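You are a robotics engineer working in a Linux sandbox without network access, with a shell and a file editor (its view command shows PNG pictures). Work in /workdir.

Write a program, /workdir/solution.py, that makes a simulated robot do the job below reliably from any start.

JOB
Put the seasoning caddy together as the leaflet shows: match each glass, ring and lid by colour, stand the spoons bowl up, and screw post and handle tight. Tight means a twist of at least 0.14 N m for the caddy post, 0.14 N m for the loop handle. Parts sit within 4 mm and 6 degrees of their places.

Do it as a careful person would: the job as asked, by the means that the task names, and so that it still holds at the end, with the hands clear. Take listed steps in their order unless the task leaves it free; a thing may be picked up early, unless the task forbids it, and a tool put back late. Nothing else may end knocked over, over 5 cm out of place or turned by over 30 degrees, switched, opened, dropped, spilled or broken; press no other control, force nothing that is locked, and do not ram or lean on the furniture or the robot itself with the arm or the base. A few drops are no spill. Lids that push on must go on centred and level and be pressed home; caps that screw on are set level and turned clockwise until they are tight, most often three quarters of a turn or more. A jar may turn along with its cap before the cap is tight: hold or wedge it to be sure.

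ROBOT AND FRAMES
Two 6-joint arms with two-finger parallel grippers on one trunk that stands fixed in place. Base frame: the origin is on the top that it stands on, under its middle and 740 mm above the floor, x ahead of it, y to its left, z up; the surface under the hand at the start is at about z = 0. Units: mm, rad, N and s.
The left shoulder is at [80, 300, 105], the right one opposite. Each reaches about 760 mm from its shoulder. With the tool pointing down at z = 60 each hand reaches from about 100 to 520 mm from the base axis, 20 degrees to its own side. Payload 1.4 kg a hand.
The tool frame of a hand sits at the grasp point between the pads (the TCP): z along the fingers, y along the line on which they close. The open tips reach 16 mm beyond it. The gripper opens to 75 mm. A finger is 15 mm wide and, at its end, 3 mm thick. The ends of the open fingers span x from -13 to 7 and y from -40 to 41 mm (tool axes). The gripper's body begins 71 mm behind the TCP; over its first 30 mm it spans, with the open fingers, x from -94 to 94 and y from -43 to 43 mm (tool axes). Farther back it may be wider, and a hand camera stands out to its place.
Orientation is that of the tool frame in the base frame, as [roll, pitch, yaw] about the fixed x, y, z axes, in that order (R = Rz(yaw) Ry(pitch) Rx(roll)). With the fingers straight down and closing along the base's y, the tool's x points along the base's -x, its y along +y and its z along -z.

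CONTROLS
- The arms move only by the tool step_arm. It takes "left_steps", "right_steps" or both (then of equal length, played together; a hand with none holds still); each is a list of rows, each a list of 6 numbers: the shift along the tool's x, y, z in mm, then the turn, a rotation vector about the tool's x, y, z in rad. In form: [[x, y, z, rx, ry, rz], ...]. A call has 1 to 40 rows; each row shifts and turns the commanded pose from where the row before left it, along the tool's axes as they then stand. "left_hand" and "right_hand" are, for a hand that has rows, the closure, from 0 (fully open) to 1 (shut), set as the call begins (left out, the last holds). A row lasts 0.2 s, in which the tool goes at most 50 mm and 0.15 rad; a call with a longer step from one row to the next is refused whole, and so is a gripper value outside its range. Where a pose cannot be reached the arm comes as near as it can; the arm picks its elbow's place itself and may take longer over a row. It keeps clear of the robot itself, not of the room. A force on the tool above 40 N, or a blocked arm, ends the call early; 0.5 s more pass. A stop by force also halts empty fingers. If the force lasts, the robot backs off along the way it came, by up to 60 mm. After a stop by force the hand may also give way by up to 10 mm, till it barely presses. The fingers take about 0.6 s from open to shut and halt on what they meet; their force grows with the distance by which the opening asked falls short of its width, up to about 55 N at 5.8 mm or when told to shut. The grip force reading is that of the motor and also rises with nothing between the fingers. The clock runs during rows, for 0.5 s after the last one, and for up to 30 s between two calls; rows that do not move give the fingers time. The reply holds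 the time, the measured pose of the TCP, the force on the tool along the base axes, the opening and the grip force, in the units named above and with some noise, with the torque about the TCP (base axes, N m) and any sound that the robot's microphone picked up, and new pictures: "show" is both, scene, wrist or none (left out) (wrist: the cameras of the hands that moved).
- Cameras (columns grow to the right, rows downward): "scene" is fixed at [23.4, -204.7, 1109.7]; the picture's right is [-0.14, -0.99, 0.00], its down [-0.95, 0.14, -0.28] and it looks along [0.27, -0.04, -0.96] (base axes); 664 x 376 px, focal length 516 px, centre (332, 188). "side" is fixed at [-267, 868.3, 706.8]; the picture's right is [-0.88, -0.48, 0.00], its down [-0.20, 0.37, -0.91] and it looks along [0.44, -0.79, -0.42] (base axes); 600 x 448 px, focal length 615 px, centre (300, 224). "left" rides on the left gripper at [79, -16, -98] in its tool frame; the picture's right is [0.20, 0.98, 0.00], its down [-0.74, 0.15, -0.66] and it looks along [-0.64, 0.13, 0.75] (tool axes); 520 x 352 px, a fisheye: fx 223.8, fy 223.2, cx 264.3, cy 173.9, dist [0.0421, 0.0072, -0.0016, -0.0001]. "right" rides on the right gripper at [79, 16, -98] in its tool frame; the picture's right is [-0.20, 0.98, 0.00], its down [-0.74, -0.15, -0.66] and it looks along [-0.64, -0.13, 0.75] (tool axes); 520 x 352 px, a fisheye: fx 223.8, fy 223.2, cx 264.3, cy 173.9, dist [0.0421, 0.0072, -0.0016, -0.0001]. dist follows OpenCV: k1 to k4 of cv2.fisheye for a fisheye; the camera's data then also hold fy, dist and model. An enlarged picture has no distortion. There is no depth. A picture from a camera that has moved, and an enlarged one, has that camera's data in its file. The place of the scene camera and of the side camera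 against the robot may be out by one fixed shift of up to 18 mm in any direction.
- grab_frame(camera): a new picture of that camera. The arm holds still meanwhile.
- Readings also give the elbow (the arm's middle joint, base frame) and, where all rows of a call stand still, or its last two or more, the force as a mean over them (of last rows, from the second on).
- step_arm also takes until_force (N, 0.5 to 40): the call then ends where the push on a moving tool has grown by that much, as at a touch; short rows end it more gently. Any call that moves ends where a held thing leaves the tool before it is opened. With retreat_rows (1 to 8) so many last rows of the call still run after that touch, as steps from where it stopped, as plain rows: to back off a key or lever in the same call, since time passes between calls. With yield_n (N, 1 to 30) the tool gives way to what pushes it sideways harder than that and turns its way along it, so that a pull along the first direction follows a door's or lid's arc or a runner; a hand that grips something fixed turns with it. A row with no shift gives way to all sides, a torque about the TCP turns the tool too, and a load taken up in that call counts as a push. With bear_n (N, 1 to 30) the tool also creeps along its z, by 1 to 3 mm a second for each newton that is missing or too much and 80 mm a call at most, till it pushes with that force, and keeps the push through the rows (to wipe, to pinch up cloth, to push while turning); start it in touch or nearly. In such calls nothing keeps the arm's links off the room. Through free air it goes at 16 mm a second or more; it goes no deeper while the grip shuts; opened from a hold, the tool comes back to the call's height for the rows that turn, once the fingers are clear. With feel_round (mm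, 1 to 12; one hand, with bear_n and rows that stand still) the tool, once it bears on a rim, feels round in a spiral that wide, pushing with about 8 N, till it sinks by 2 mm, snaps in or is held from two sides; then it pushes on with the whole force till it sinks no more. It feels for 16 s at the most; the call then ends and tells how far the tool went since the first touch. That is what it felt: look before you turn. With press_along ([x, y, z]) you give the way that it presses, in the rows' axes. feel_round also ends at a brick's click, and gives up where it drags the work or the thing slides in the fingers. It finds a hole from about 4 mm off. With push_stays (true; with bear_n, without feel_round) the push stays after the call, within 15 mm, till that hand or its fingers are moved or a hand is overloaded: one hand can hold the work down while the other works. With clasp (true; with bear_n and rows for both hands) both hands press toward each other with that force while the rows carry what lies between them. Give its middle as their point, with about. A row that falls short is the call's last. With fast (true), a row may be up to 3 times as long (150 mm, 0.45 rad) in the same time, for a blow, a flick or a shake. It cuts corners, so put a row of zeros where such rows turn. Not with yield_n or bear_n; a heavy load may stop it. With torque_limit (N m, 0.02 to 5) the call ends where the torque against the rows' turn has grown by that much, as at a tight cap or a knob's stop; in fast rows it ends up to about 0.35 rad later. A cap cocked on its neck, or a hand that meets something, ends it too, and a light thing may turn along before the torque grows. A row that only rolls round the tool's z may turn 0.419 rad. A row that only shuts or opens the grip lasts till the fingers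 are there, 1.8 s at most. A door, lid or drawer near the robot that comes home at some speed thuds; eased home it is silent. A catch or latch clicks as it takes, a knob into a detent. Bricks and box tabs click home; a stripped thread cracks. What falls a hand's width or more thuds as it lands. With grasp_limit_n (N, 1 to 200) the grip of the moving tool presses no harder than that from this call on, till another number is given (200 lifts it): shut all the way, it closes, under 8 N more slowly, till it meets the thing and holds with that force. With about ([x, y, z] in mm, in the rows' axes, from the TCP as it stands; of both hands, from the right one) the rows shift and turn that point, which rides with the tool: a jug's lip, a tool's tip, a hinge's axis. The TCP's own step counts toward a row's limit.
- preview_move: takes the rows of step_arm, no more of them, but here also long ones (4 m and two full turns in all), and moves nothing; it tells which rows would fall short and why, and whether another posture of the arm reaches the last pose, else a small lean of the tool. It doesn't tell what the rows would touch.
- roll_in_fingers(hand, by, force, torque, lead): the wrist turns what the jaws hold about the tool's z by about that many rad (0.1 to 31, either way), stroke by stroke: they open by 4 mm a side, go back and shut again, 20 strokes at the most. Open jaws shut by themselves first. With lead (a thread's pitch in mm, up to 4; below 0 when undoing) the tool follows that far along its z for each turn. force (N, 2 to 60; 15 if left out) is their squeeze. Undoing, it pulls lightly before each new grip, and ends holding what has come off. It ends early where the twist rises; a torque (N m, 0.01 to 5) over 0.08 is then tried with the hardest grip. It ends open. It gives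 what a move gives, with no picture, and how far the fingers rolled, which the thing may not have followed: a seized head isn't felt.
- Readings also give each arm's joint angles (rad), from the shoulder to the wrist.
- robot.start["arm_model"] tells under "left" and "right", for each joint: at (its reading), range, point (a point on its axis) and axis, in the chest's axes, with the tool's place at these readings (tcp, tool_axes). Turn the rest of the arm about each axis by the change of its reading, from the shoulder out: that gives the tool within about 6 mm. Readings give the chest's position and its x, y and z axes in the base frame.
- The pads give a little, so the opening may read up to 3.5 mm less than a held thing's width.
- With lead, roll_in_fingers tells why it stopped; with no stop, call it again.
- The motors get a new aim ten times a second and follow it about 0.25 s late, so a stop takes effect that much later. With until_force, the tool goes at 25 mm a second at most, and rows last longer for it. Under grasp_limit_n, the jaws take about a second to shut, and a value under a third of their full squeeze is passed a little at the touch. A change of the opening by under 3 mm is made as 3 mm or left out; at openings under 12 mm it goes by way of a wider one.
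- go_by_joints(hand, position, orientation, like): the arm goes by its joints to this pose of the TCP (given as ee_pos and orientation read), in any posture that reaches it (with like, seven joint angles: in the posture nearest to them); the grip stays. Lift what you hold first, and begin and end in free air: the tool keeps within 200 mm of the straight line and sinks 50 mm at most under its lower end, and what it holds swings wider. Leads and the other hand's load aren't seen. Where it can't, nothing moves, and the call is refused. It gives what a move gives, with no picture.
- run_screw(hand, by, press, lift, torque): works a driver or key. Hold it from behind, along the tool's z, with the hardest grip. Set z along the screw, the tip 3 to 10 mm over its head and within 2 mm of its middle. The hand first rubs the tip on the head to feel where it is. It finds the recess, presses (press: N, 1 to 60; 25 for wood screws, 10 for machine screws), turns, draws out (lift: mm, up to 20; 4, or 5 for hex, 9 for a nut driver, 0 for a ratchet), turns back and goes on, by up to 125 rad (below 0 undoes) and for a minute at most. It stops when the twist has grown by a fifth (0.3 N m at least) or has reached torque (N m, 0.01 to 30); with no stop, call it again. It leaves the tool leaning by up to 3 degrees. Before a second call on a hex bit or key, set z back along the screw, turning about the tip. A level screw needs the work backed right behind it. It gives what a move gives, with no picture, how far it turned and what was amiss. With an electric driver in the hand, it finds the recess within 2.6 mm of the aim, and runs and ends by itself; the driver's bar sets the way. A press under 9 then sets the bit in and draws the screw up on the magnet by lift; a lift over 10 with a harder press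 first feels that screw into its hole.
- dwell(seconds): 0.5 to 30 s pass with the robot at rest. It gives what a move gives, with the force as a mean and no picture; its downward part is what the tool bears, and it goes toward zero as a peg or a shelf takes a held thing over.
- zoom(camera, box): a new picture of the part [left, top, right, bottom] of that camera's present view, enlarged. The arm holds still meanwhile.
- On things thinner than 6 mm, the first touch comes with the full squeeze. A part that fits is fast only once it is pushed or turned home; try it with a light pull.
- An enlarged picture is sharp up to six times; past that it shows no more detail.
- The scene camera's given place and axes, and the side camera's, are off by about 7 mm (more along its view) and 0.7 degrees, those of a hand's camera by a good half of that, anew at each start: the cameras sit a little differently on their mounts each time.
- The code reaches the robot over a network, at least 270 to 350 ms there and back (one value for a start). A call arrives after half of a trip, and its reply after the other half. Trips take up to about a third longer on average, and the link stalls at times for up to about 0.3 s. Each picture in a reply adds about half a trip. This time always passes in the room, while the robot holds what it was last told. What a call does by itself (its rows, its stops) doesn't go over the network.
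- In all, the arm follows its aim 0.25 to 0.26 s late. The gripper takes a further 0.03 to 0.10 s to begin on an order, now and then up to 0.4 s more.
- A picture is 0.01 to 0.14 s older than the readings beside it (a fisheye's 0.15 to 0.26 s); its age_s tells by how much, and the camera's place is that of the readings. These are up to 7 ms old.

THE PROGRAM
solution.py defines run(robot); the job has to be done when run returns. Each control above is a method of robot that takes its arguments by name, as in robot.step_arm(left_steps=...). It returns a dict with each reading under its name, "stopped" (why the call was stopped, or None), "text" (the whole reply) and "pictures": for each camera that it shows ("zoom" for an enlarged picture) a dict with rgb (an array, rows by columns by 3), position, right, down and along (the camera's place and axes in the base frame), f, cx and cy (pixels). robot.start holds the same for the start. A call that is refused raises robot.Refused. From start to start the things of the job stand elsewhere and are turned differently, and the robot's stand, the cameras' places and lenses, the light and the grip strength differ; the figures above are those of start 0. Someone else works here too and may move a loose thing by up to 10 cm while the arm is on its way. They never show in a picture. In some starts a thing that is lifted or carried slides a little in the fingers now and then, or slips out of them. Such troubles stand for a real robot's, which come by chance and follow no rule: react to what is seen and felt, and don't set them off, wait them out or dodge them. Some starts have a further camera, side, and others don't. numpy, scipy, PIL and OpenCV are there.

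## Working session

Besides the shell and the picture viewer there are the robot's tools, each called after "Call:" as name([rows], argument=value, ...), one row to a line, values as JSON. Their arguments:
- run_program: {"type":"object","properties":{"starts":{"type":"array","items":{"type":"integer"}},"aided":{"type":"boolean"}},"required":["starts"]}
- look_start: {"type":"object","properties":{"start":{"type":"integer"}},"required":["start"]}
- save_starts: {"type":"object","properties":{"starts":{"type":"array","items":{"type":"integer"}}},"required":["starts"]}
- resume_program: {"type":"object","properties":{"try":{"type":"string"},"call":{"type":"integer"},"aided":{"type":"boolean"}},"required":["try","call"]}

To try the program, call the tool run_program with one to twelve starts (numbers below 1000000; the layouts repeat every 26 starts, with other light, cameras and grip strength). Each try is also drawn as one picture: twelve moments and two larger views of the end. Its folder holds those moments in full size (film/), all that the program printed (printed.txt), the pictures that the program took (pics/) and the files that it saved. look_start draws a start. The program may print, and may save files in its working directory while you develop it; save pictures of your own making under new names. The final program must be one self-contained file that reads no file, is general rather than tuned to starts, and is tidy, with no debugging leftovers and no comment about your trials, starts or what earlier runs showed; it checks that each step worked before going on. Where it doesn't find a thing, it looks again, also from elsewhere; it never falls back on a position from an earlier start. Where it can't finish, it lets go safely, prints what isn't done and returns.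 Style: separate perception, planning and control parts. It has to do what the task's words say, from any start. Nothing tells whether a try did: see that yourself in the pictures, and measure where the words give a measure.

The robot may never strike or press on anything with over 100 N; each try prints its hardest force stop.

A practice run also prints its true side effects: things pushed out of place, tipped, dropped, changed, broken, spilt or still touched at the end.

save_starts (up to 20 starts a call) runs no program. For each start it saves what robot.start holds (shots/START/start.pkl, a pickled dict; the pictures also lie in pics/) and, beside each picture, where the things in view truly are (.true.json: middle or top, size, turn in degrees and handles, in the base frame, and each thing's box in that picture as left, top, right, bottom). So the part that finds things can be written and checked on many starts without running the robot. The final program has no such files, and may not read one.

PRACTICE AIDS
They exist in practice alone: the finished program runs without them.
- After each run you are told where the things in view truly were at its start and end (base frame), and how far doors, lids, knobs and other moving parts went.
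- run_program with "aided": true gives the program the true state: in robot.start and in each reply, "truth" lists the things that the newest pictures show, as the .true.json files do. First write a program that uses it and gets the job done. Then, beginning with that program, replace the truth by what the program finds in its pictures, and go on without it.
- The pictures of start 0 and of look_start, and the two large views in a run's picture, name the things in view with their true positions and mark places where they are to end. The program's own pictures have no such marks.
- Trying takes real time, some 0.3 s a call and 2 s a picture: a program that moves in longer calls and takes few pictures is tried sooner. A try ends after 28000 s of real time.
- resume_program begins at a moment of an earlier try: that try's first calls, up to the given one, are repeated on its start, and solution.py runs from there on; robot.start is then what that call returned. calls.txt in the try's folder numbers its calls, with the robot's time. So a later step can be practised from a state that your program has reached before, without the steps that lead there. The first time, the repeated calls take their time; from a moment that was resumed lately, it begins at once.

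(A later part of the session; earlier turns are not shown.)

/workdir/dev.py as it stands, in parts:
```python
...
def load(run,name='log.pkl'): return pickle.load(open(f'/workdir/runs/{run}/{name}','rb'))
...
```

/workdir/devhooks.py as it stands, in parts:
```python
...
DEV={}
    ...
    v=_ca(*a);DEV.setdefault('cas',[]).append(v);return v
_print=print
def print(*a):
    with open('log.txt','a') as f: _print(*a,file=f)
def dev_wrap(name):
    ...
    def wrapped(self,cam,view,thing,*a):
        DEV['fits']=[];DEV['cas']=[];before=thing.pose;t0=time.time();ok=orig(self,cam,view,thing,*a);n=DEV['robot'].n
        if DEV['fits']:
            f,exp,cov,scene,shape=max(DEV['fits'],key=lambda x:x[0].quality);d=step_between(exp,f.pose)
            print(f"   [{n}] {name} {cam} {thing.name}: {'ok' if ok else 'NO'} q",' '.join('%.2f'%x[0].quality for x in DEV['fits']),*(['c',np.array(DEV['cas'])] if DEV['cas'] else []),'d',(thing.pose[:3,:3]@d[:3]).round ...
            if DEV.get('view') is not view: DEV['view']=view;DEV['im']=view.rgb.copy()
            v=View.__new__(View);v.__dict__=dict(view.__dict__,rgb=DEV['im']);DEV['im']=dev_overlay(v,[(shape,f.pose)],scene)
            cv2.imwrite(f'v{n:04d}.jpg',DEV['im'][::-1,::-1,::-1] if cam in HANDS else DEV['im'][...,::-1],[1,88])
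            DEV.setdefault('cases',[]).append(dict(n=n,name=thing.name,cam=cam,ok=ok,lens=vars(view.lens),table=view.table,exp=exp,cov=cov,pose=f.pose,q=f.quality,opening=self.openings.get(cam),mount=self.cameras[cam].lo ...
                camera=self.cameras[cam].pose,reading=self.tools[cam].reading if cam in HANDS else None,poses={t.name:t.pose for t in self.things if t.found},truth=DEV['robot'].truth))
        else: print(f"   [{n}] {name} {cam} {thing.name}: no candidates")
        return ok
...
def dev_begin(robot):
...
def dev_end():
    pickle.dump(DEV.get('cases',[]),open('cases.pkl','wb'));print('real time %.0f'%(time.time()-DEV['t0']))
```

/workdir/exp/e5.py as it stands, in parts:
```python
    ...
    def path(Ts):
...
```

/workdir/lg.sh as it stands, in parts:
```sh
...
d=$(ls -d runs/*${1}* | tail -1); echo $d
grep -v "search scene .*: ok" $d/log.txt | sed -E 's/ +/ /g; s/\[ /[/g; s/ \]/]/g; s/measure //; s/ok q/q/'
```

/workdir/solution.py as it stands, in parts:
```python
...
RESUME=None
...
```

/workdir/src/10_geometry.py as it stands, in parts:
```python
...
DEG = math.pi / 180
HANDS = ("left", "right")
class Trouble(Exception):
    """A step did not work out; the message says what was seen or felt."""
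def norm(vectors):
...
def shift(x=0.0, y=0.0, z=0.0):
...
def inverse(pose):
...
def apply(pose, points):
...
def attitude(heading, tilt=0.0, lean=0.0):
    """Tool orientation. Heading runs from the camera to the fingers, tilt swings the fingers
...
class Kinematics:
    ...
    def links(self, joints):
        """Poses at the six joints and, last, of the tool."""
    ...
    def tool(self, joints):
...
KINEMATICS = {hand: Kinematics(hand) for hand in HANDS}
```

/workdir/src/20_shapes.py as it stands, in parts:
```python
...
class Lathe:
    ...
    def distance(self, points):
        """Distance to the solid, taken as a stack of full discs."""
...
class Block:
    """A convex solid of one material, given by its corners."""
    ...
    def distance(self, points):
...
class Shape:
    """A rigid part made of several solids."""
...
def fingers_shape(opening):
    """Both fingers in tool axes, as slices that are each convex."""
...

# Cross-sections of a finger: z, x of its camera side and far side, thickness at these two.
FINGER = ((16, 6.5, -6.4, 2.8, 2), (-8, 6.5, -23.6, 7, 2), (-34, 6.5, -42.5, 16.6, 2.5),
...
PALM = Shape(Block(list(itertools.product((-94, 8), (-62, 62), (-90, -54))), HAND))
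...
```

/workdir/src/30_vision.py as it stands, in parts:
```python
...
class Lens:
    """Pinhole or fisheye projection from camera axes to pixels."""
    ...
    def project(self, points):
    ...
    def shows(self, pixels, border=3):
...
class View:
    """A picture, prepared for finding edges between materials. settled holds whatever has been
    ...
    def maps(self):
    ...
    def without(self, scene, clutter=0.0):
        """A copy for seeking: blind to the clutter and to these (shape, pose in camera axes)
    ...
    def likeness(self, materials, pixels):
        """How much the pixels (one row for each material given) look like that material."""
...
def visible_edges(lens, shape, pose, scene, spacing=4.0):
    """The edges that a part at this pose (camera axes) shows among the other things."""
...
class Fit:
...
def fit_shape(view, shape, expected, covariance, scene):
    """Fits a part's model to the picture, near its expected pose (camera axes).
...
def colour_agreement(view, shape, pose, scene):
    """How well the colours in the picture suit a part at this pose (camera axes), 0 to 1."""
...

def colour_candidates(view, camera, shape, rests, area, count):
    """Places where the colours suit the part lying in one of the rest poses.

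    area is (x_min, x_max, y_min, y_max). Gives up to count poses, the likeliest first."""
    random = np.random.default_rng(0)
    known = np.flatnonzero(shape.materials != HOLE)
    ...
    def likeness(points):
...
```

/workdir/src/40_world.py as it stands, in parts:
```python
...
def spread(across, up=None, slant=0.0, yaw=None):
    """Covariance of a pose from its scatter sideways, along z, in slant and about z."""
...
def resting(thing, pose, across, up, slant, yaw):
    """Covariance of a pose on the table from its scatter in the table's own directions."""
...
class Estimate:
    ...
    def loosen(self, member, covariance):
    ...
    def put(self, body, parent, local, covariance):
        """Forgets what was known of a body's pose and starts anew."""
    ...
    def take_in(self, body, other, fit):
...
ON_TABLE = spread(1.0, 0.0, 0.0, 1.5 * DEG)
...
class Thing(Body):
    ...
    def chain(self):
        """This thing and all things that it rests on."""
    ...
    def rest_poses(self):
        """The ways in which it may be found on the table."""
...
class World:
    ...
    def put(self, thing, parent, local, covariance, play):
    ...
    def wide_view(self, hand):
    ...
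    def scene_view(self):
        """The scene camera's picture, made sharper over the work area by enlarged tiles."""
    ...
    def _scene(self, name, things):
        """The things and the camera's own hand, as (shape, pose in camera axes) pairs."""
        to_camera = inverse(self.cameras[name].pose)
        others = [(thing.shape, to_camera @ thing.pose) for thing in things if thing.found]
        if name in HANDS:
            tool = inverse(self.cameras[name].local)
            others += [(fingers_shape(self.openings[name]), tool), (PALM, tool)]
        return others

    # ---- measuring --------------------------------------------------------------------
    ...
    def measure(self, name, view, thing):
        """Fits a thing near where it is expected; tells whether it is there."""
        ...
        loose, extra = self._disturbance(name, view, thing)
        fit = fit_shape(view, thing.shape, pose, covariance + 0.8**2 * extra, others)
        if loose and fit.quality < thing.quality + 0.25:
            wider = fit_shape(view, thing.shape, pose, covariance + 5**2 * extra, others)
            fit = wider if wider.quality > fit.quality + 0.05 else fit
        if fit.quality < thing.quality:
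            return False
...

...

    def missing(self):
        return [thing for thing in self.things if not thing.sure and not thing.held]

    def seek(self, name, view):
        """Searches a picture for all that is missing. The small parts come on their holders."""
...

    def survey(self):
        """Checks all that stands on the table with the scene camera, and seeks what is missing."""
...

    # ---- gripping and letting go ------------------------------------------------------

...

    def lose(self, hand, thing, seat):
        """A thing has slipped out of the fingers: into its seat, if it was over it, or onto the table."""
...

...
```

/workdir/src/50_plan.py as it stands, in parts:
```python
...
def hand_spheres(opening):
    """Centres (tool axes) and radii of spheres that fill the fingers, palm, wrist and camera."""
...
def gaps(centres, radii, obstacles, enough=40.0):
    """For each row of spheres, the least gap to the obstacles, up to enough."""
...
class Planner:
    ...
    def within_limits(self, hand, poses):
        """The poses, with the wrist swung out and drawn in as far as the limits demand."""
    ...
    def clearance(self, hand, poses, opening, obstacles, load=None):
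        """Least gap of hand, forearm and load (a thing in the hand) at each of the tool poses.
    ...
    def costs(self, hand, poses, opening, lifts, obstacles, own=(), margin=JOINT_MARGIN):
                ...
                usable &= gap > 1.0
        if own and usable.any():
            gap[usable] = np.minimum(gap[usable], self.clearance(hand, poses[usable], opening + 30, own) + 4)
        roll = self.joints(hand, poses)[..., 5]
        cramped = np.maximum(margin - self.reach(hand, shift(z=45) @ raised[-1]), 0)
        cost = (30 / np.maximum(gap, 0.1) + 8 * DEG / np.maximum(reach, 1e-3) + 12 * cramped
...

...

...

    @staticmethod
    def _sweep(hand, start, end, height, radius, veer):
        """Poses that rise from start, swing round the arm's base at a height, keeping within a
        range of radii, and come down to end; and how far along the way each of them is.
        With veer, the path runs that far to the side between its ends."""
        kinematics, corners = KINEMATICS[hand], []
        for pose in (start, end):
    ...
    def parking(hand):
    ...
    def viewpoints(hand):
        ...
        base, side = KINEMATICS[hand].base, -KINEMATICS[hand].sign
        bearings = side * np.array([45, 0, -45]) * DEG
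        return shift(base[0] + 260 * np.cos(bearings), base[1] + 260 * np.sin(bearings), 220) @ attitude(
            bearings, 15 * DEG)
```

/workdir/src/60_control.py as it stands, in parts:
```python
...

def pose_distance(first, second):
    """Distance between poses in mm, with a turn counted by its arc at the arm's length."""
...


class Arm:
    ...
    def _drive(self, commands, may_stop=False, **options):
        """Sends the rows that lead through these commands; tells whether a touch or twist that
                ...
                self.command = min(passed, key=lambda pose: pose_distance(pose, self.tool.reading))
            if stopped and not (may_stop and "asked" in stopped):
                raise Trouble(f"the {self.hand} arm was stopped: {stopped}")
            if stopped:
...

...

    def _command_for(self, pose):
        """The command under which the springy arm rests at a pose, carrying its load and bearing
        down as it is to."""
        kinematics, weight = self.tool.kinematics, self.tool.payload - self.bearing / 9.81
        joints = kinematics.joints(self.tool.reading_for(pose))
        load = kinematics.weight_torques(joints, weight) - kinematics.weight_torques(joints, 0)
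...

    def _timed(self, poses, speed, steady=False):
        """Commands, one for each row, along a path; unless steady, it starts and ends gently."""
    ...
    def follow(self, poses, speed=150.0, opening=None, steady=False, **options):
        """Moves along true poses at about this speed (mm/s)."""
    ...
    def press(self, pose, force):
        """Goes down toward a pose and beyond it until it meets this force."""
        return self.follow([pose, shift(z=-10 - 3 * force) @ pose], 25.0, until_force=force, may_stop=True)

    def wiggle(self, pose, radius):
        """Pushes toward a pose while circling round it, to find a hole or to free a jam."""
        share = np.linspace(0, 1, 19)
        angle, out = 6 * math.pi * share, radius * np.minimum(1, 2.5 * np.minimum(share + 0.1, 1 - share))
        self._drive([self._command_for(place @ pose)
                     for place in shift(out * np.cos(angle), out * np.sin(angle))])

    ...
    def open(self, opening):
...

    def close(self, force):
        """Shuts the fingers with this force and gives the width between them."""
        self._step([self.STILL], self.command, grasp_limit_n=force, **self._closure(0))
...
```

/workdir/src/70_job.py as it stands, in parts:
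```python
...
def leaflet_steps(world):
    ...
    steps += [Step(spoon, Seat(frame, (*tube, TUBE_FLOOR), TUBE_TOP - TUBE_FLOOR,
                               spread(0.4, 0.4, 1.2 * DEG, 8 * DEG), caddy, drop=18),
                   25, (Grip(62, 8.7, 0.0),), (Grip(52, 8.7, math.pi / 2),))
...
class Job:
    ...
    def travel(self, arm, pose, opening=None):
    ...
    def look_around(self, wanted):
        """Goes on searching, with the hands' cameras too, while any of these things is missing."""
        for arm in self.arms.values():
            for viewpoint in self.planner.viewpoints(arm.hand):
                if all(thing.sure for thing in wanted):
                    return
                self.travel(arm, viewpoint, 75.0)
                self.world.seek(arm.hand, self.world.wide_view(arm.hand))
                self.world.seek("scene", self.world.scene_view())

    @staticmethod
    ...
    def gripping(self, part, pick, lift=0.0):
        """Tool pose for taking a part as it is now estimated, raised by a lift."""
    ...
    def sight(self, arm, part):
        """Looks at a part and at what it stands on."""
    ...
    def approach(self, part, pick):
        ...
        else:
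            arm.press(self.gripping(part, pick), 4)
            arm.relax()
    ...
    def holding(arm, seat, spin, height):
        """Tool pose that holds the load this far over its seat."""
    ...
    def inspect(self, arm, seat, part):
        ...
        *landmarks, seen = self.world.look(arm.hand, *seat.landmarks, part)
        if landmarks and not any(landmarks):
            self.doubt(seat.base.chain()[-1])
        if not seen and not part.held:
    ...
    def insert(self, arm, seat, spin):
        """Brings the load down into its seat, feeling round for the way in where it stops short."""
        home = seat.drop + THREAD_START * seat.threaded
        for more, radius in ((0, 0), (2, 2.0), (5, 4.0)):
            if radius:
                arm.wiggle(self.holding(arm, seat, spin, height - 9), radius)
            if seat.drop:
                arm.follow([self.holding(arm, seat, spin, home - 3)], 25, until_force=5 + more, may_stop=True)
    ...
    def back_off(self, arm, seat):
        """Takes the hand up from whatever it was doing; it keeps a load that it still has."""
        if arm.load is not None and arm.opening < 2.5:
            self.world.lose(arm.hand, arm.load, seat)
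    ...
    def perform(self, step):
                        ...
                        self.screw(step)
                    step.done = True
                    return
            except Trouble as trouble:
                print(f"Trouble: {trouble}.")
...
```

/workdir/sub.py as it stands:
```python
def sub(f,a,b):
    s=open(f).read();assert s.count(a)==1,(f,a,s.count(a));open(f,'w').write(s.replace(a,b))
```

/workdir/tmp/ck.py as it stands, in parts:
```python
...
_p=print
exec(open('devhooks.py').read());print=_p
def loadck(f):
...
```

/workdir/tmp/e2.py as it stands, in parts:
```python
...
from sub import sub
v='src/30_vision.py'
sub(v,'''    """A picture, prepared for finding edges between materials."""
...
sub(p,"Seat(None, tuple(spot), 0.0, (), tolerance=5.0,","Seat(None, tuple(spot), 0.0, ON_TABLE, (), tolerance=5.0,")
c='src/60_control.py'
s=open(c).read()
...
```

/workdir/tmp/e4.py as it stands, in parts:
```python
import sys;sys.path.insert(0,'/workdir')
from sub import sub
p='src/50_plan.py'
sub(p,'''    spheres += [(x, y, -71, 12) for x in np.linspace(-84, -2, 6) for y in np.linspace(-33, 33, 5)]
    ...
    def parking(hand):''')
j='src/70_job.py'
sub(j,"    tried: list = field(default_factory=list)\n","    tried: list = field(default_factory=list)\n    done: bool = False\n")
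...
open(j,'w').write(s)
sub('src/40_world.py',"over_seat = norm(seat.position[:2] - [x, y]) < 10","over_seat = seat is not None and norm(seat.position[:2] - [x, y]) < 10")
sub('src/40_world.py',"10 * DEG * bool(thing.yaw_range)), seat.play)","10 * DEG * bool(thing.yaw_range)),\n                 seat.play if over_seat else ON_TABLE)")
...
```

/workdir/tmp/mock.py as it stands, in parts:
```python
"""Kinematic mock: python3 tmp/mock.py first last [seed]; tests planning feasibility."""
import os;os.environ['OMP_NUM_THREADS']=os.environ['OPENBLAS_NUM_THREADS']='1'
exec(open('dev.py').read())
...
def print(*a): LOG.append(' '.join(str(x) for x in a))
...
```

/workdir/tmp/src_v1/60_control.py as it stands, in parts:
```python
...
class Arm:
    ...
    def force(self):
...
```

```bash
cd /workdir && cp -r src tmp/src_ctx4 && cat > tmp/e1.py <<'E'
import sys;sys.path.insert(0,'/workdir')
from sub import sub
P,C,J,W,V='src/50_plan.py','src/60_control.py','src/70_job.py','src/40_world.py','src/30_vision.py'
# A
sub(P,"""        if own and usable.any():
            gap[usable] = np.minimum(gap[usable], self.clearance(hand, poses[usable], opening + 30, own) + 4)
""","""        if own and usable.any():
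            centres, radii = hand_spheres(opening + 30)
            gap[usable] = np.minimum(gap[usable], gaps(apply(poses[usable], centres), radii, own) + 4)
""")
# B
sub(C,"""    def _command_for(self, pose):
        \"\"\"The command under which the springy arm rests at a pose, carrying its load and bearing
        down as it is to.\"\"\"
        kinematics, weight = self.tool.kinematics, self.tool.payload - self.bearing / 9.81
""","""    def _command_for(self, pose, push=0.0):
        \"\"\"The command under which the springy arm rests at a pose, carrying its load, bearing down
        as it is to and pushing straight down with this much more.\"\"\"
        kinematics, weight = self.tool.kinematics, self.tool.payload - (self.bearing + push) / 9.81
""")
sub(C,"""        \"\"\"Goes down toward a pose and beyond it until it meets this force.\"\"\"
        return self.follow([pose, shift(z=-10 - 3 * force) @ pose], 25.0, until_force=force, may_stop=True)

    def wiggle(self, pose, radius):
        \"\"\"Pushes toward a pose while circling round it, to find a hole or to free a jam.\"\"\"
""","""        \"\"\"Goes down to a pose and pushes on from there, until it meets this force.\"\"\"
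        below = shift(z=-3) @ pose
        pushing = [self._command_for(below, push) for push in np.linspace(0, 6 + 1.5 * force, 8)[1:]]
        self._drive(self._timed([pose, below], 25.0) + pushing, until_force=force, may_stop=True)

    def wiggle(self, pose, radius, push):
        \"\"\"Pushes down while circling round a pose, to find a hole or to free a jam.\"\"\"
""")
sub(C,"""        self._drive([self._command_for(place @ pose)
""","""        self._drive([self._command_for(place @ pose, push)
""")
sub(J,"""        for more, radius in ((0, 0), (2, 2.0), (5, 4.0)):
            if radius:
                arm.wiggle(self.holding(arm, seat, spin, height - 9), radius)
""","""        for more, radius in ((0, 0), (2, 2.5), (5, 4.5)):
            if radius:
                arm.wiggle(self.holding(arm, seat, spin, height - 3), radius, 3.0)
""")
sub(J,"arm.press(self.gripping(part, pick), 4)","arm.press(self.gripping(part, pick, -5), 4)")
# C
sub(W,"""        \"\"\"Fits a thing near where it is expected; tells whether it is there.\"\"\"""",
"""        \"\"\"Fits a thing near where it is expected; tells whether it is there, or None if that
        place is out of sight.\"\"\"""")
sub(W,"""        fit = fit_shape(view, thing.shape, pose, covariance + 0.8**2 * extra, others)
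""","""        fit = fit_shape(view, thing.shape, pose, covariance + 0.8**2 * extra, others)
        if fit.information is None:
            return None
""")
sub(J,"""        if landmarks and not any(landmarks):
""","""        if False in landmarks and True not in landmarks:
""")
sub(J,"""spread(0.4, 0.4, 1.2 * DEG, 8 * DEG), caddy, drop=18),""","""spread(0.4, 0.4, 1.2 * DEG, 8 * DEG), (*world.lids.values(), *caddy), drop=18),""")
# D
sub(W,"""    def lose(self, hand""","""    @staticmethod
    def secured(thing):
        \"\"\"A thing has been seen in its seat: it may still turn there, but hardly shift.\"\"\"
        thing.play = np.diag(np.diag(thing.play) * [0.1, 0.1, 0.1, 0.1, 0.1, 1.0])

    def lose(self, hand""")
sub(J,"""                    step.done = True
                    return
""","""                    self.world.secured(step.part)
                    step.done = True
                    return
""")
# E
sub(C,"""            if stopped and not (may_stop and "asked" in stopped):
""","""            if self.load is not None and self.opening < EMPTY:
                raise Trouble(f"the {self.load.name} has slipped out of the fingers")
            if stopped and not (may_stop and "asked" in stopped):
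""")
sub(C,"""def pose_distance(first""","""EMPTY = 2.5


def pose_distance(first""")
sub(C,"""    def close(self, force):
""","""    def still_holds(self):
        \"\"\"Lets the fingers go on shutting and tells whether anything is between them.\"\"\"
        self.open(0.0)
        return self.opening >= EMPTY

    def close(self, force):
""")
sub(J,"if arm.load is not None and arm.opening < 2.5:","if arm.load is not None and not arm.still_holds():")
E
python3 tmp/e1.py && grep -n "def search" -A32 src/40_world.py | head -5; python3 - <<'E'
import pickle
m=pickle.load(open('/workdir/runs/010_start0/mosaic.pkl','rb'));print(m.keys(),m['rgb'].shape)
import glob,json
for s in range(13):
    p=pickle.load(open(f'/workdir/shots/{s}/start.pkl','rb'))['pictures']['scene'];print(s,p['position'],p['f'],p['rgb'].shape,p['along'])
E
```

```text
362:    def search(self, name, view, thing):
363-        """Seeks a thing on the table: round its last place or, if it has none, anywhere."""
364-        camera, area = self.cameras[name], self.WORK_AREA
365-        if thing.found:
366-            x, y = thing.pose[:2, 3]
dict_keys(['rgb', 'lens', 'table', 'start']) (752, 1328, 3)
0 [  23.4 -204.7 1109.7] 516.2 (376, 664, 3) [ 0.2739 -0.0393 -0.9609]
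1 [ 207.7 -351.9 1448.5] 436.9 (376, 664, 3) [ 0.0776  0.1027 -0.9917]
2 [  26.4  183.  1077.1] 516.5 (376, 664, 3) [ 0.2537 -0.1472 -0.956 ]
3 [ -83.5 -342.3 1373.4] 516.5 (376, 664, 3) [ 0.282   0.1512 -0.9474]
4 [ -74.2  -95.7 1092.7] 516.5 (376, 664, 3) [ 0.3395 -0.1074 -0.9344]
5 [ 478.3 -563.8 1397.3] 516.5 (376, 664, 3) [-0.1821  0.2281 -0.9565]
6 [ 4.8380e+02 -9.0000e-01  1.4974e+03] 516.5 (376, 664, 3) [-0.1417 -0.0438 -0.9889]
7 [  76.1  278.7 1057.7] 400.8 (376, 664, 3) [ 0.2159 -0.349  -0.9119]
8 [  70.4 -100.7 1107.9] 516.5 (376, 664, 3) [ 0.2548 -0.0927 -0.9625]
9 [  31.1 -161.3 1138.8] 488.3 (376, 664, 3) [ 0.1866 -0.0153 -0.9823]
10 [ 321.9  217.7 1128.4] 311.2 (376, 664, 3) [-0.0307 -0.2338 -0.9718]
11 [ 325.7  269.1 1072.7] 300.6 (376, 664, 3) [-0.06   -0.2903 -0.9551]
12 [ -46.2 -233.6 1056.3] 516.5 (376, 664, 3) [ 0.299   0.0437 -0.9532]
```

```bash
cd /workdir && cat > tmp/e2.py <<'E'
import sys;sys.path.insert(0,'/workdir')
from sub import sub
P,C,J,W,V='src/50_plan.py','src/60_control.py','src/70_job.py','src/40_world.py','src/30_vision.py'
sub(V,"""def colour_candidates(""","""def table_around(view, shape, pose, scene):
    \"\"\"The share of a part's outline at which the table shows where it should, 0 to 1.\"\"\"
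    edges = visible_edges(view.lens, shape, pose, scene)
    free = edges.outer == TABLE
    beside = (edges.pixels + 3.5 * edges.normals)[free, None]
    return view.likeness(edges.outer[free], beside).mean() if free.sum() > 12 else 0.0


def colour_candidates(""")
sub(W,"""        \"\"\"The things and the camera's own hand, as (shape, pose in camera axes) pairs.\"\"\"
        to_camera = inverse(self.cameras[name].pose)
        others = [(thing.shape, to_camera @ thing.pose) for thing in things if thing.found]
        if name in HANDS:
            tool = inverse(self.cameras[name].local)
            others += [(fingers_shape(self.openings[name]), tool), (PALM, tool)]
        return others
""","""        \"\"\"The things and what the camera sees of the robot, as (shape, pose in camera axes) pairs.\"\"\"
        to_camera = inverse(self.cameras[name].pose)
        others = [(thing.shape, to_camera @ thing.pose) for thing in things if thing.found]
        if name in HANDS:
            tool = inverse(self.cameras[name].local)
            return others + [(fingers_shape(self.openings[name]), tool), (PALM, tool)]
        return others + [(link, to_camera) for hand in HANDS for link in arm_shapes(hand, self.tools[hand].pose)]
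""")
sub('src/20_shapes.py',"""# Cross-sections of a finger""","""def arm_shapes(hand, tool):
    \"\"\"The links of an arm, roughly, in the base frame.\"\"\"
    kinematics, cube = KINEMATICS[hand], np.array(list(itertools.product((-36, 36), repeat=3)))
    joints = [link[:3, 3] for link in kinematics.links(kinematics.joints(tool))[1:5]]
    ends = [kinematics.base * [1, 1, 0], *joints, *apply(tool, [(-30, 0, -30), (70, 0, -100)])]
    return [Shape(Block(np.vstack([a + cube, b + cube]), HAND)) for a, b in zip(ends, ends[1:])]


# Cross-sections of a finger""")
s=open(W).read()
a=s.index("    def search(self");b=s.index("    def missing(self")
s=s[:a]+'''    def _best_match(self, name, view, thing, area):
        """The best fit of a thing resting on the table within an area, and its rough pose; None
        unless edges, colours and surroundings all speak for it."""
        camera = self.cameras[name].pose
        others = self._scene(name, [other for other in self.things if other.sure and thing not in other.chain()])
        fresh = view.without(others, self.clutter if name == "scene" and thing.lying else 0.0)
        best, best_score = None, 0.0
        for place in colour_candidates(fresh, camera, thing.shape, thing.rest_poses(), area, 4):
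            pose = inverse(camera) @ place
            if name in HANDS and (norm(pose[:3, 3]) > 550 or not view.lens.shows(
                    view.lens.project(apply(pose, thing.shape.points))).all()):
                continue
            sight = np.r_[inverse(pose)[:3, 3] * 0.008, 0, 0, 0]
            covariance = np.outer(sight, sight) + resting(
                thing, place, max(5, thing.shape.radius / 10), 1, 0.5 * DEG, 7 * DEG)
            fit = fit_shape(view, thing.shape, pose, covariance, others)
            colour = colour_agreement(fresh, thing.shape, fit.pose, others)
            around = table_around(view, thing.shape, fit.pose, others)
            overlap = min(shape.distance(apply(inverse(other) @ fit.pose, thing.shape.points)).min()
                          for shape, other in others)
            score = fit.quality + min(colour, 0.5) + 0.5 * around
            if fit.quality > thing.quality and colour > 0.2 and around > 0.4 and overlap > -6 and score > best_score:
                best, best_score = (fit, place), score
            if best_score > 1.6:
                break
        return best

    def search(self, name, view, thing):
        """Seeks a thing on the table: round its last place, if it has one, and then anywhere."""
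        near = np.repeat(thing.pose[:2, 3], 2) + np.tile([-self.STRAY, self.STRAY], 2)
        match = (thing.found and self._best_match(name, view, thing, near)
                 or self._best_match(name, view, thing, self.WORK_AREA))
        if match:
            fit, place = match
            uneven = 1.0 * (thing.lying is not None)
            self.put(thing, None, place, resting(thing, place, 60, 0.15 + uneven, (0.1 + uneven) * DEG, 0.5),
                     ON_TABLE + resting(thing, place, uneven, uneven, uneven * DEG, 0))
            self.estimate.take_in(thing, self.cameras[name], fit)
            if thing is self.frame.parent:
                self.estimate.loosen(self.frame, spread(0, yaw=12 * DEG))
        return bool(match)

'''+s[b:]
a=s.index("    def survey(self");b=s.index("    # ---- gripping and letting go")
s=s[:a]+'''    def survey(self, name="scene"):
        """Checks all that stands on the table in a camera's view, and seeks what is missing."""
        first = not any(thing.found for thing in self.things)
        view = self.scene_view() if name == "scene" else self.wide_view(name)
        for thing in self.things:
            if thing.sure and thing.parent is None and self.measure(name, view, thing) is False:
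                thing.sure = name in HANDS
        self.seek(name, view)
        if first:
            rest = view.without(self._scene(name, self.things)).maps[MIRROR]
            self.clutter = cv2.dilate(cv2.erode(rest, np.ones((9, 9))), np.ones((19, 19)))

'''+s[b:]
open(W,'w').write(s)
sub(P,"""        return shift(base[0] + 260 * np.cos(bearings), base[1] + 260 * np.sin(bearings), 220) @ attitude(
            bearings, 15 * DEG)""","""        places = shift(base[0] + 270 * np.cos(bearings), base[1] + 270 * np.sin(bearings), 220)
        return self.within_limits(hand, places @ attitude(bearings - side * math.pi / 2, -20 * DEG))""")
sub(P,"""    @staticmethod
    def viewpoints(hand):""","""    def viewpoints(self, hand):""")
sub(P,"bearings = side * np.array([45, 0, -45]) * DEG","bearings = side * np.array([35, -45, 0]) * DEG")
sub(J,"""        \"\"\"Goes on searching, with the hands' cameras too, while any of these things is missing.\"\"\"
        for arm in self.arms.values():
            for viewpoint in self.planner.viewpoints(arm.hand):
                if all(thing.sure for thing in wanted):
                    return
                self.travel(arm, viewpoint, 75.0)
                self.world.seek(arm.hand, self.world.wide_view(arm.hand))
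                self.world.seek("scene", self.world.scene_view())
""","""        \"\"\"Goes on searching while any of these things is missing: with an arm moved, which may
        have hidden it from the scene camera, and with the camera of that hand.\"\"\"
        eye = self.world.cameras["scene"].pose[:3, 3]
        hands = sorted(HANDS, key=lambda hand: norm(eye - KINEMATICS[hand].base))
        for index, hand in itertools.product(range(3), hands):
            for camera in ("scene", hand):
                if all(thing.sure for thing in wanted):
                    return
                if camera == "scene":
                    self.travel(self.arms[hand], self.planner.viewpoints(hand)[index], 75.0)
                self.world.survey(camera)
""")
sub('devhooks.py',"""_print=print
""","""_ta=table_around
def table_around(*a):
    v=_ta(*a);DEV.setdefault('tas',[]).append(v);return v
_print=print
""")
sub('devhooks.py',"DEV['fits']=[];DEV['cas']=[];","DEV['fits']=[];DEV['cas']=[];DEV['tas']=[];")
sub('devhooks.py',"*(['c',np.array(DEV['cas'])] if","*(['c',np.array(DEV['cas']),'a',np.array(DEV['tas'])] if")
sub('devhooks.py',"{'ok' if ok else 'NO'}","{'ok' if ok else 'NO' if ok is False else 'hid'}")
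E
python3 tmp/e2.py && cat > tmp/t3.py <<'E'
import os;os.environ['OMP_NUM_THREADS']=os.environ['OPENBLAS_NUM_THREADS']='1'
exec(open('dev.py').read())
exec(open('devhooks.py').read());RESUME=None
run=sys.argv[1]
def print(*a): _print(' '.join(str(x) for x in a).split(' d [')[0].replace('search scene','').replace('[0] ','').strip(),end=' | ')
m=load(run,'mosaic.pkl');cs=load(run,'cases.pkl')
os.chdir('tmp')
class R: start=m['start'];Refused=Exception
job=dev_begin(R());DEV['robot'].truth=cs[0]['truth']
w=job.world;w.scene_view=lambda:View(m['rgb'],Lens(**m['lens']),m['table'])
for h in HANDS: w.tools[h].reading=job.planner.parking(h)
w.survey();dev_end();_print()
E
for s in 0 1 2 3 5 8; do python3 tmp/t3.py 010_start$s; done
```

```text
foot: ok q 0.83 c [0.97] a [0.91] | ring frame: ok q 0.87 c [0.83] a [0.73] | spoon rack: ok q 0.95 c [0.93] a [0.86] | stand: ok q 0.84 c [0.83] a [0.89] | leaflet: ok q 0.85 c [0.88] a [0.76] | red lid: ok q 1.00 c [0.93] a [0.88] | white lid: ok q 1.00 c [0.93] a [0.95] | green lid: ok q 1.00 c [0.98] a [0.94] | yellow lid: ok q 1.00 c [0.92] a [0.86] | red glass: ok q 0.83 0.82 0.34 0.05 c [0.48 0.48 0.05 0.07] a [0.53 0.53 0.38 0.69] | white glass: ok q 0.86 c [0.74] a [0.56] | green glass: ok q 0.77 0.77 0.76 0.76 c [0.64 0.64 0.64 0.64] a [0.53 0.53 0.53 0.52] | yellow glass: NO q 0.66 0.66 0.67 0.68 c [0.39 0.39 0.38 0.38] a [0.35 0.35 0.35 0.34] | real time 9 | 
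foot: ok q 0.85 c [0.94] a [0.92] | ring frame: ok q 0.86 c [0.81] a [0.74] | spoon rack: ok q 0.84 c [0.84] a [0.92] | stand: ok q 0.89 c [0.8] a [0.9] | leaflet: ok q 0.87 c [0.88] a [0.66] | red lid: ok q 1.00 c [0.92] a [0.85] | white lid: ok q 1.00 c [0.93] a [0.94] | green lid: ok q 1.00 c [0.88] a [0.94] | yellow lid: ok q 1.00 c [0.91] a [0.89] | red glass: NO q 0.69 0.70 0.28 0.69 c [0.34 0.34 0.05 0.34] a [0.36 0.36 0.49 0.36] | white glass: NO q 0.71 0.06 0.09 0.06 c [0.62 0.56 0.7  0.68] a [0.35 0.18 0.01 0.08] | green glass: ok q 0.83 0.77 0.71 0.64 c [0.52 0.51 0.51 0.51] a [0.45 0.46 0.53 0.45] | yellow glass: ok q 0.45 0.47 0.43 0.36 c [0.32 0.24 0.32 0.32] a [0.44 0.34 0.44 0.43] | real time 12 | 
foot: ok q 0.88 c [0.98] a [0.8] | ring frame: ok q 0.86 c [0.82] a [0.75] | spoon rack: ok q 0.96 c [0.94] a [0.84] | stand: ok q 0.97 c [0.74] a [0.91] | leaflet: ok q 0.79 c [0.89] a [0.71] | red lid: ok q 1.00 c [0.94] a [0.76] | white lid: ok q 1.00 c [0.93] a [0.94] | green lid: ok q 1.00 c [0.98] a [0.94] | yellow lid: ok q 0.92 c [0.77] a [0.8] | red glass: ok q 0.81 0.81 0.25 0.13 c [0.49 0.49 0.05 0.06] a [0.55 0.54 0.38 0.56] | white glass: ok q 0.80 0.80 0.00 0.31 c [0.82 0.82 0.16 0.47] a [0.56 0.56 0.59 0.48] | green glass: ok q 0.72 0.28 0.17 0.25 c [0.67 0.77 0.7  0.67] a [0.56 0.   0.   0.  ] | yellow glass: NO q 0.57 0.59 0.57 0.23 c [0.37 0.37 0.37 0.15] a [0.37 0.38 0.38 0.1 ] | real time 10 | 
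foot: ok q 0.86 c [0.96] a [0.92] | ring frame: ok q 0.91 c [0.77] a [0.74] | spoon rack: ok q 0.89 c [0.89] a [0.89] | stand: ok q 0.75 c [0.74] a [0.87] | leaflet: ok q 0.80 0.80 0.47 0.05 c [0.86 0.85 0.63 0.94] a [0.54 0.54 0.51 0.06] | red lid: ok q 1.00 c [0.9] a [0.88] | white lid: ok q 1.00 c [0.92] a [0.93] | green lid: ok q 0.79 c [0.7] a [0.71] | yellow lid: ok q 1.00 c [0.9] a [0.93] | red glass: ok q 0.79 0.82 0.81 0.35 c [0.43 0.43 0.43 0.11] a [0.58 0.57 0.58 0.47] | white glass: ok q 0.80 c [0.77] a [0.6] | green glass: ok q 0.65 0.63 0.64 0.63 c [0.55 0.55 0.55 0.55] a [0.59 0.59 0.59 0.59] | yellow glass: ok q 0.75 0.78 0.17 0.21 c [0.41 0.41 0.12 0.11] a [0.57 0.57 0.   0.01] | real time 10 | 
foot: ok q 0.79 c [0.95] a [0.85] | ring frame: ok q 0.89 c [0.71] a [0.76] | spoon rack: ok q 0.90 c [0.81] a [0.87] | stand: ok q 0.97 c [0.69] a [0.88] | leaflet: ok q 0.99 c [0.88] a [0.76] | red lid: ok q 1.00 c [0.9] a [0.92] | white lid: ok q 1.00 c [0.91] a [0.95] | green lid: ok q 1.00 c [0.95] a [0.94] | yellow lid: ok q 1.00 c [0.81] a [0.87] | red glass: ok q 0.54 0.51 0.47 0.37 c [0.33 0.32 0.33 0.21] a [0.4  0.48 0.39 0.47] | white glass: ok q 0.69 0.20 0.21 0.11 c [0.57 0.57 0.22 0.49] a [0.57 0.18 0.66 0.16] | green glass: ok q 0.60 0.64 0.60 0.59 c [0.49 0.5  0.49 0.49] a [0.6  0.61 0.61 0.61] | yellow glass: ok q 0.73 0.73 0.09 0.77 c [0.33 0.33 0.05 0.33] a [0.58 0.58 0.69 0.58] | real time 10 | 
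foot: ok q 0.83 c [0.98] a [0.89] | ring frame: ok q 0.89 c [0.81] a [0.71] | spoon rack: ok q 0.94 c [0.92] a [0.83] | stand: ok q 0.95 c [0.83] a [0.88] | leaflet: ok q 0.75 0.08 0.08 0.18 c [0.86 0.66 0.68 0.36] a [0.68 0.22 0.16 0.57] | red lid: ok q 1.00 c [0.92] a [0.82] | white lid: ok q 1.00 c [0.91] a [0.95] | green lid: ok q 1.00 c [0.98] a [0.94] | yellow lid: ok q 1.00 c [0.87] a [0.87] | red glass: ok q 0.82 0.81 0.30 0.34 c [0.46 0.46 0.04 0.05] a [0.52 0.52 0.4  0.22] | white glass: ok q 0.87 c [0.7] a [0.53] | green glass: ok q 0.70 0.67 0.70 0.17 c [0.57 0.57 0.56 0.15] a [0.54 0.55 0.54 0.05] | yellow glass: NO q 0.53 0.52 0.53 0.17 c [0.39 0.39 0.4  0.15] a [0.35 0.35 0.34 0.05] | real time 11 | 
```

```bash
cd /workdir && python3 - <<'E'
import sys;sys.path.insert(0,'/workdir')
from sub import sub
sub('src/30_vision.py',"""    beside = (edges.pixels + 3.5 * edges.normals)[free, None]
""","""    beside = (edges.pixels + 8 * view.lens.focal[0] / norm(pose[:3, 3]) * edges.normals)[free, None]
""")
E
for s in 0 1 2 3 5 8; do python3 tmp/t3.py 010_start$s | sed -E 's/ c \[[^]]*\]//g; s/(red|white|green|yellow) lid[^|]*\| //g'; done
```

```text
foot: ok q 0.83 a [0.93] | ring frame: ok q 0.87 a [0.74] | spoon rack: ok q 0.95 a [0.9] | stand: ok q 0.84 a [0.92] | leaflet: ok q 0.85 a [0.76] | red glass: ok q 0.83 a [0.61] | white glass: ok q 0.86 a [0.66] | green glass: ok q 0.77 a [0.68] | yellow glass: ok q 0.66 0.66 0.67 0.68 a [0.71 0.72 0.7  0.71] | real time 7 | 
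foot: ok q 0.85 a [0.94] | ring frame: ok q 0.86 a [0.74] | spoon rack: ok q 0.84 a [0.94] | stand: ok q 0.89 a [0.92] | leaflet: ok q 0.87 a [0.64] | red glass: ok q 0.69 0.70 0.28 0.69 a [0.7  0.7  0.62 0.71] | white glass: ok q 0.71 0.06 0.11 0.07 a [0.76 0.17 0.01 0.1 ] | green glass: ok q 0.80 a [0.94] | yellow glass: ok q 0.44 0.41 0.43 0.45 a [0.66 0.67 0.67 0.61] | real time 11 | 
foot: ok q 0.88 a [0.94] | ring frame: ok q 0.86 a [0.74] | spoon rack: ok q 0.96 a [0.88] | stand: ok q 0.97 a [0.93] | leaflet: ok q 0.79 a [0.71] | red glass: ok q 0.81 a [0.63] | white glass: ok q 0.80 a [0.64] | green glass: ok q 0.71 0.25 0.33 0.29 a [0.65 0.   0.   0.  ] | yellow glass: ok q 0.57 0.58 0.57 0.57 a [0.67 0.69 0.67 0.69] | real time 9 | 
foot: ok q 0.86 a [0.94] | ring frame: ok q 0.91 a [0.75] | spoon rack: ok q 0.89 a [0.9] | stand: ok q 0.75 a [0.91] | leaflet: ok q 0.80 0.80 0.47 0.05 a [0.57 0.57 0.51 0.06] | red glass: ok q 0.79 0.82 0.81 0.35 a [0.63 0.62 0.63 0.63] | white glass: ok q 0.80 a [0.67] | green glass: ok q 0.65 0.63 0.64 0.63 a [0.68 0.68 0.68 0.68] | yellow glass: ok q 0.75 0.78 0.17 0.21 a [0.63 0.63 0.   0.01] | real time 11 | 
foot: ok q 0.79 a [0.92] | ring frame: ok q 0.89 a [0.77] | spoon rack: ok q 0.90 a [0.91] | stand: ok q 0.97 a [0.9] | leaflet: ok q 0.99 a [0.77] | red glass: ok q 0.54 0.51 0.47 0.37 a [0.59 0.64 0.59 0.59] | white glass: ok q 0.69 0.21 0.21 0.12 a [0.71 0.19 0.66 0.18] | green glass: ok q 0.59 0.60 0.63 0.27 a [0.7  0.72 0.72 0.75] | yellow glass: ok q 0.72 0.74 0.08 0.12 a [0.61 0.61 0.7  0.68] | real time 8 | 
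foot: ok q 0.83 a [0.94] | ring frame: ok q 0.89 a [0.72] | spoon rack: ok q 0.94 a [0.89] | stand: ok q 0.95 a [0.91] | leaflet: ok q 0.75 0.08 0.08 0.18 a [0.69 0.24 0.16 0.57] | red glass: ok q 0.82 0.81 0.30 0.34 a [0.58 0.58 0.57 0.69] | white glass: ok q 0.87 a [0.64] | green glass: ok q 0.70 0.67 0.70 0.17 a [0.73 0.73 0.73 0.07] | yellow glass: ok q 0.53 0.52 0.53 0.17 a [0.66 0.66 0.67 0.07] | real time 7 | 
```

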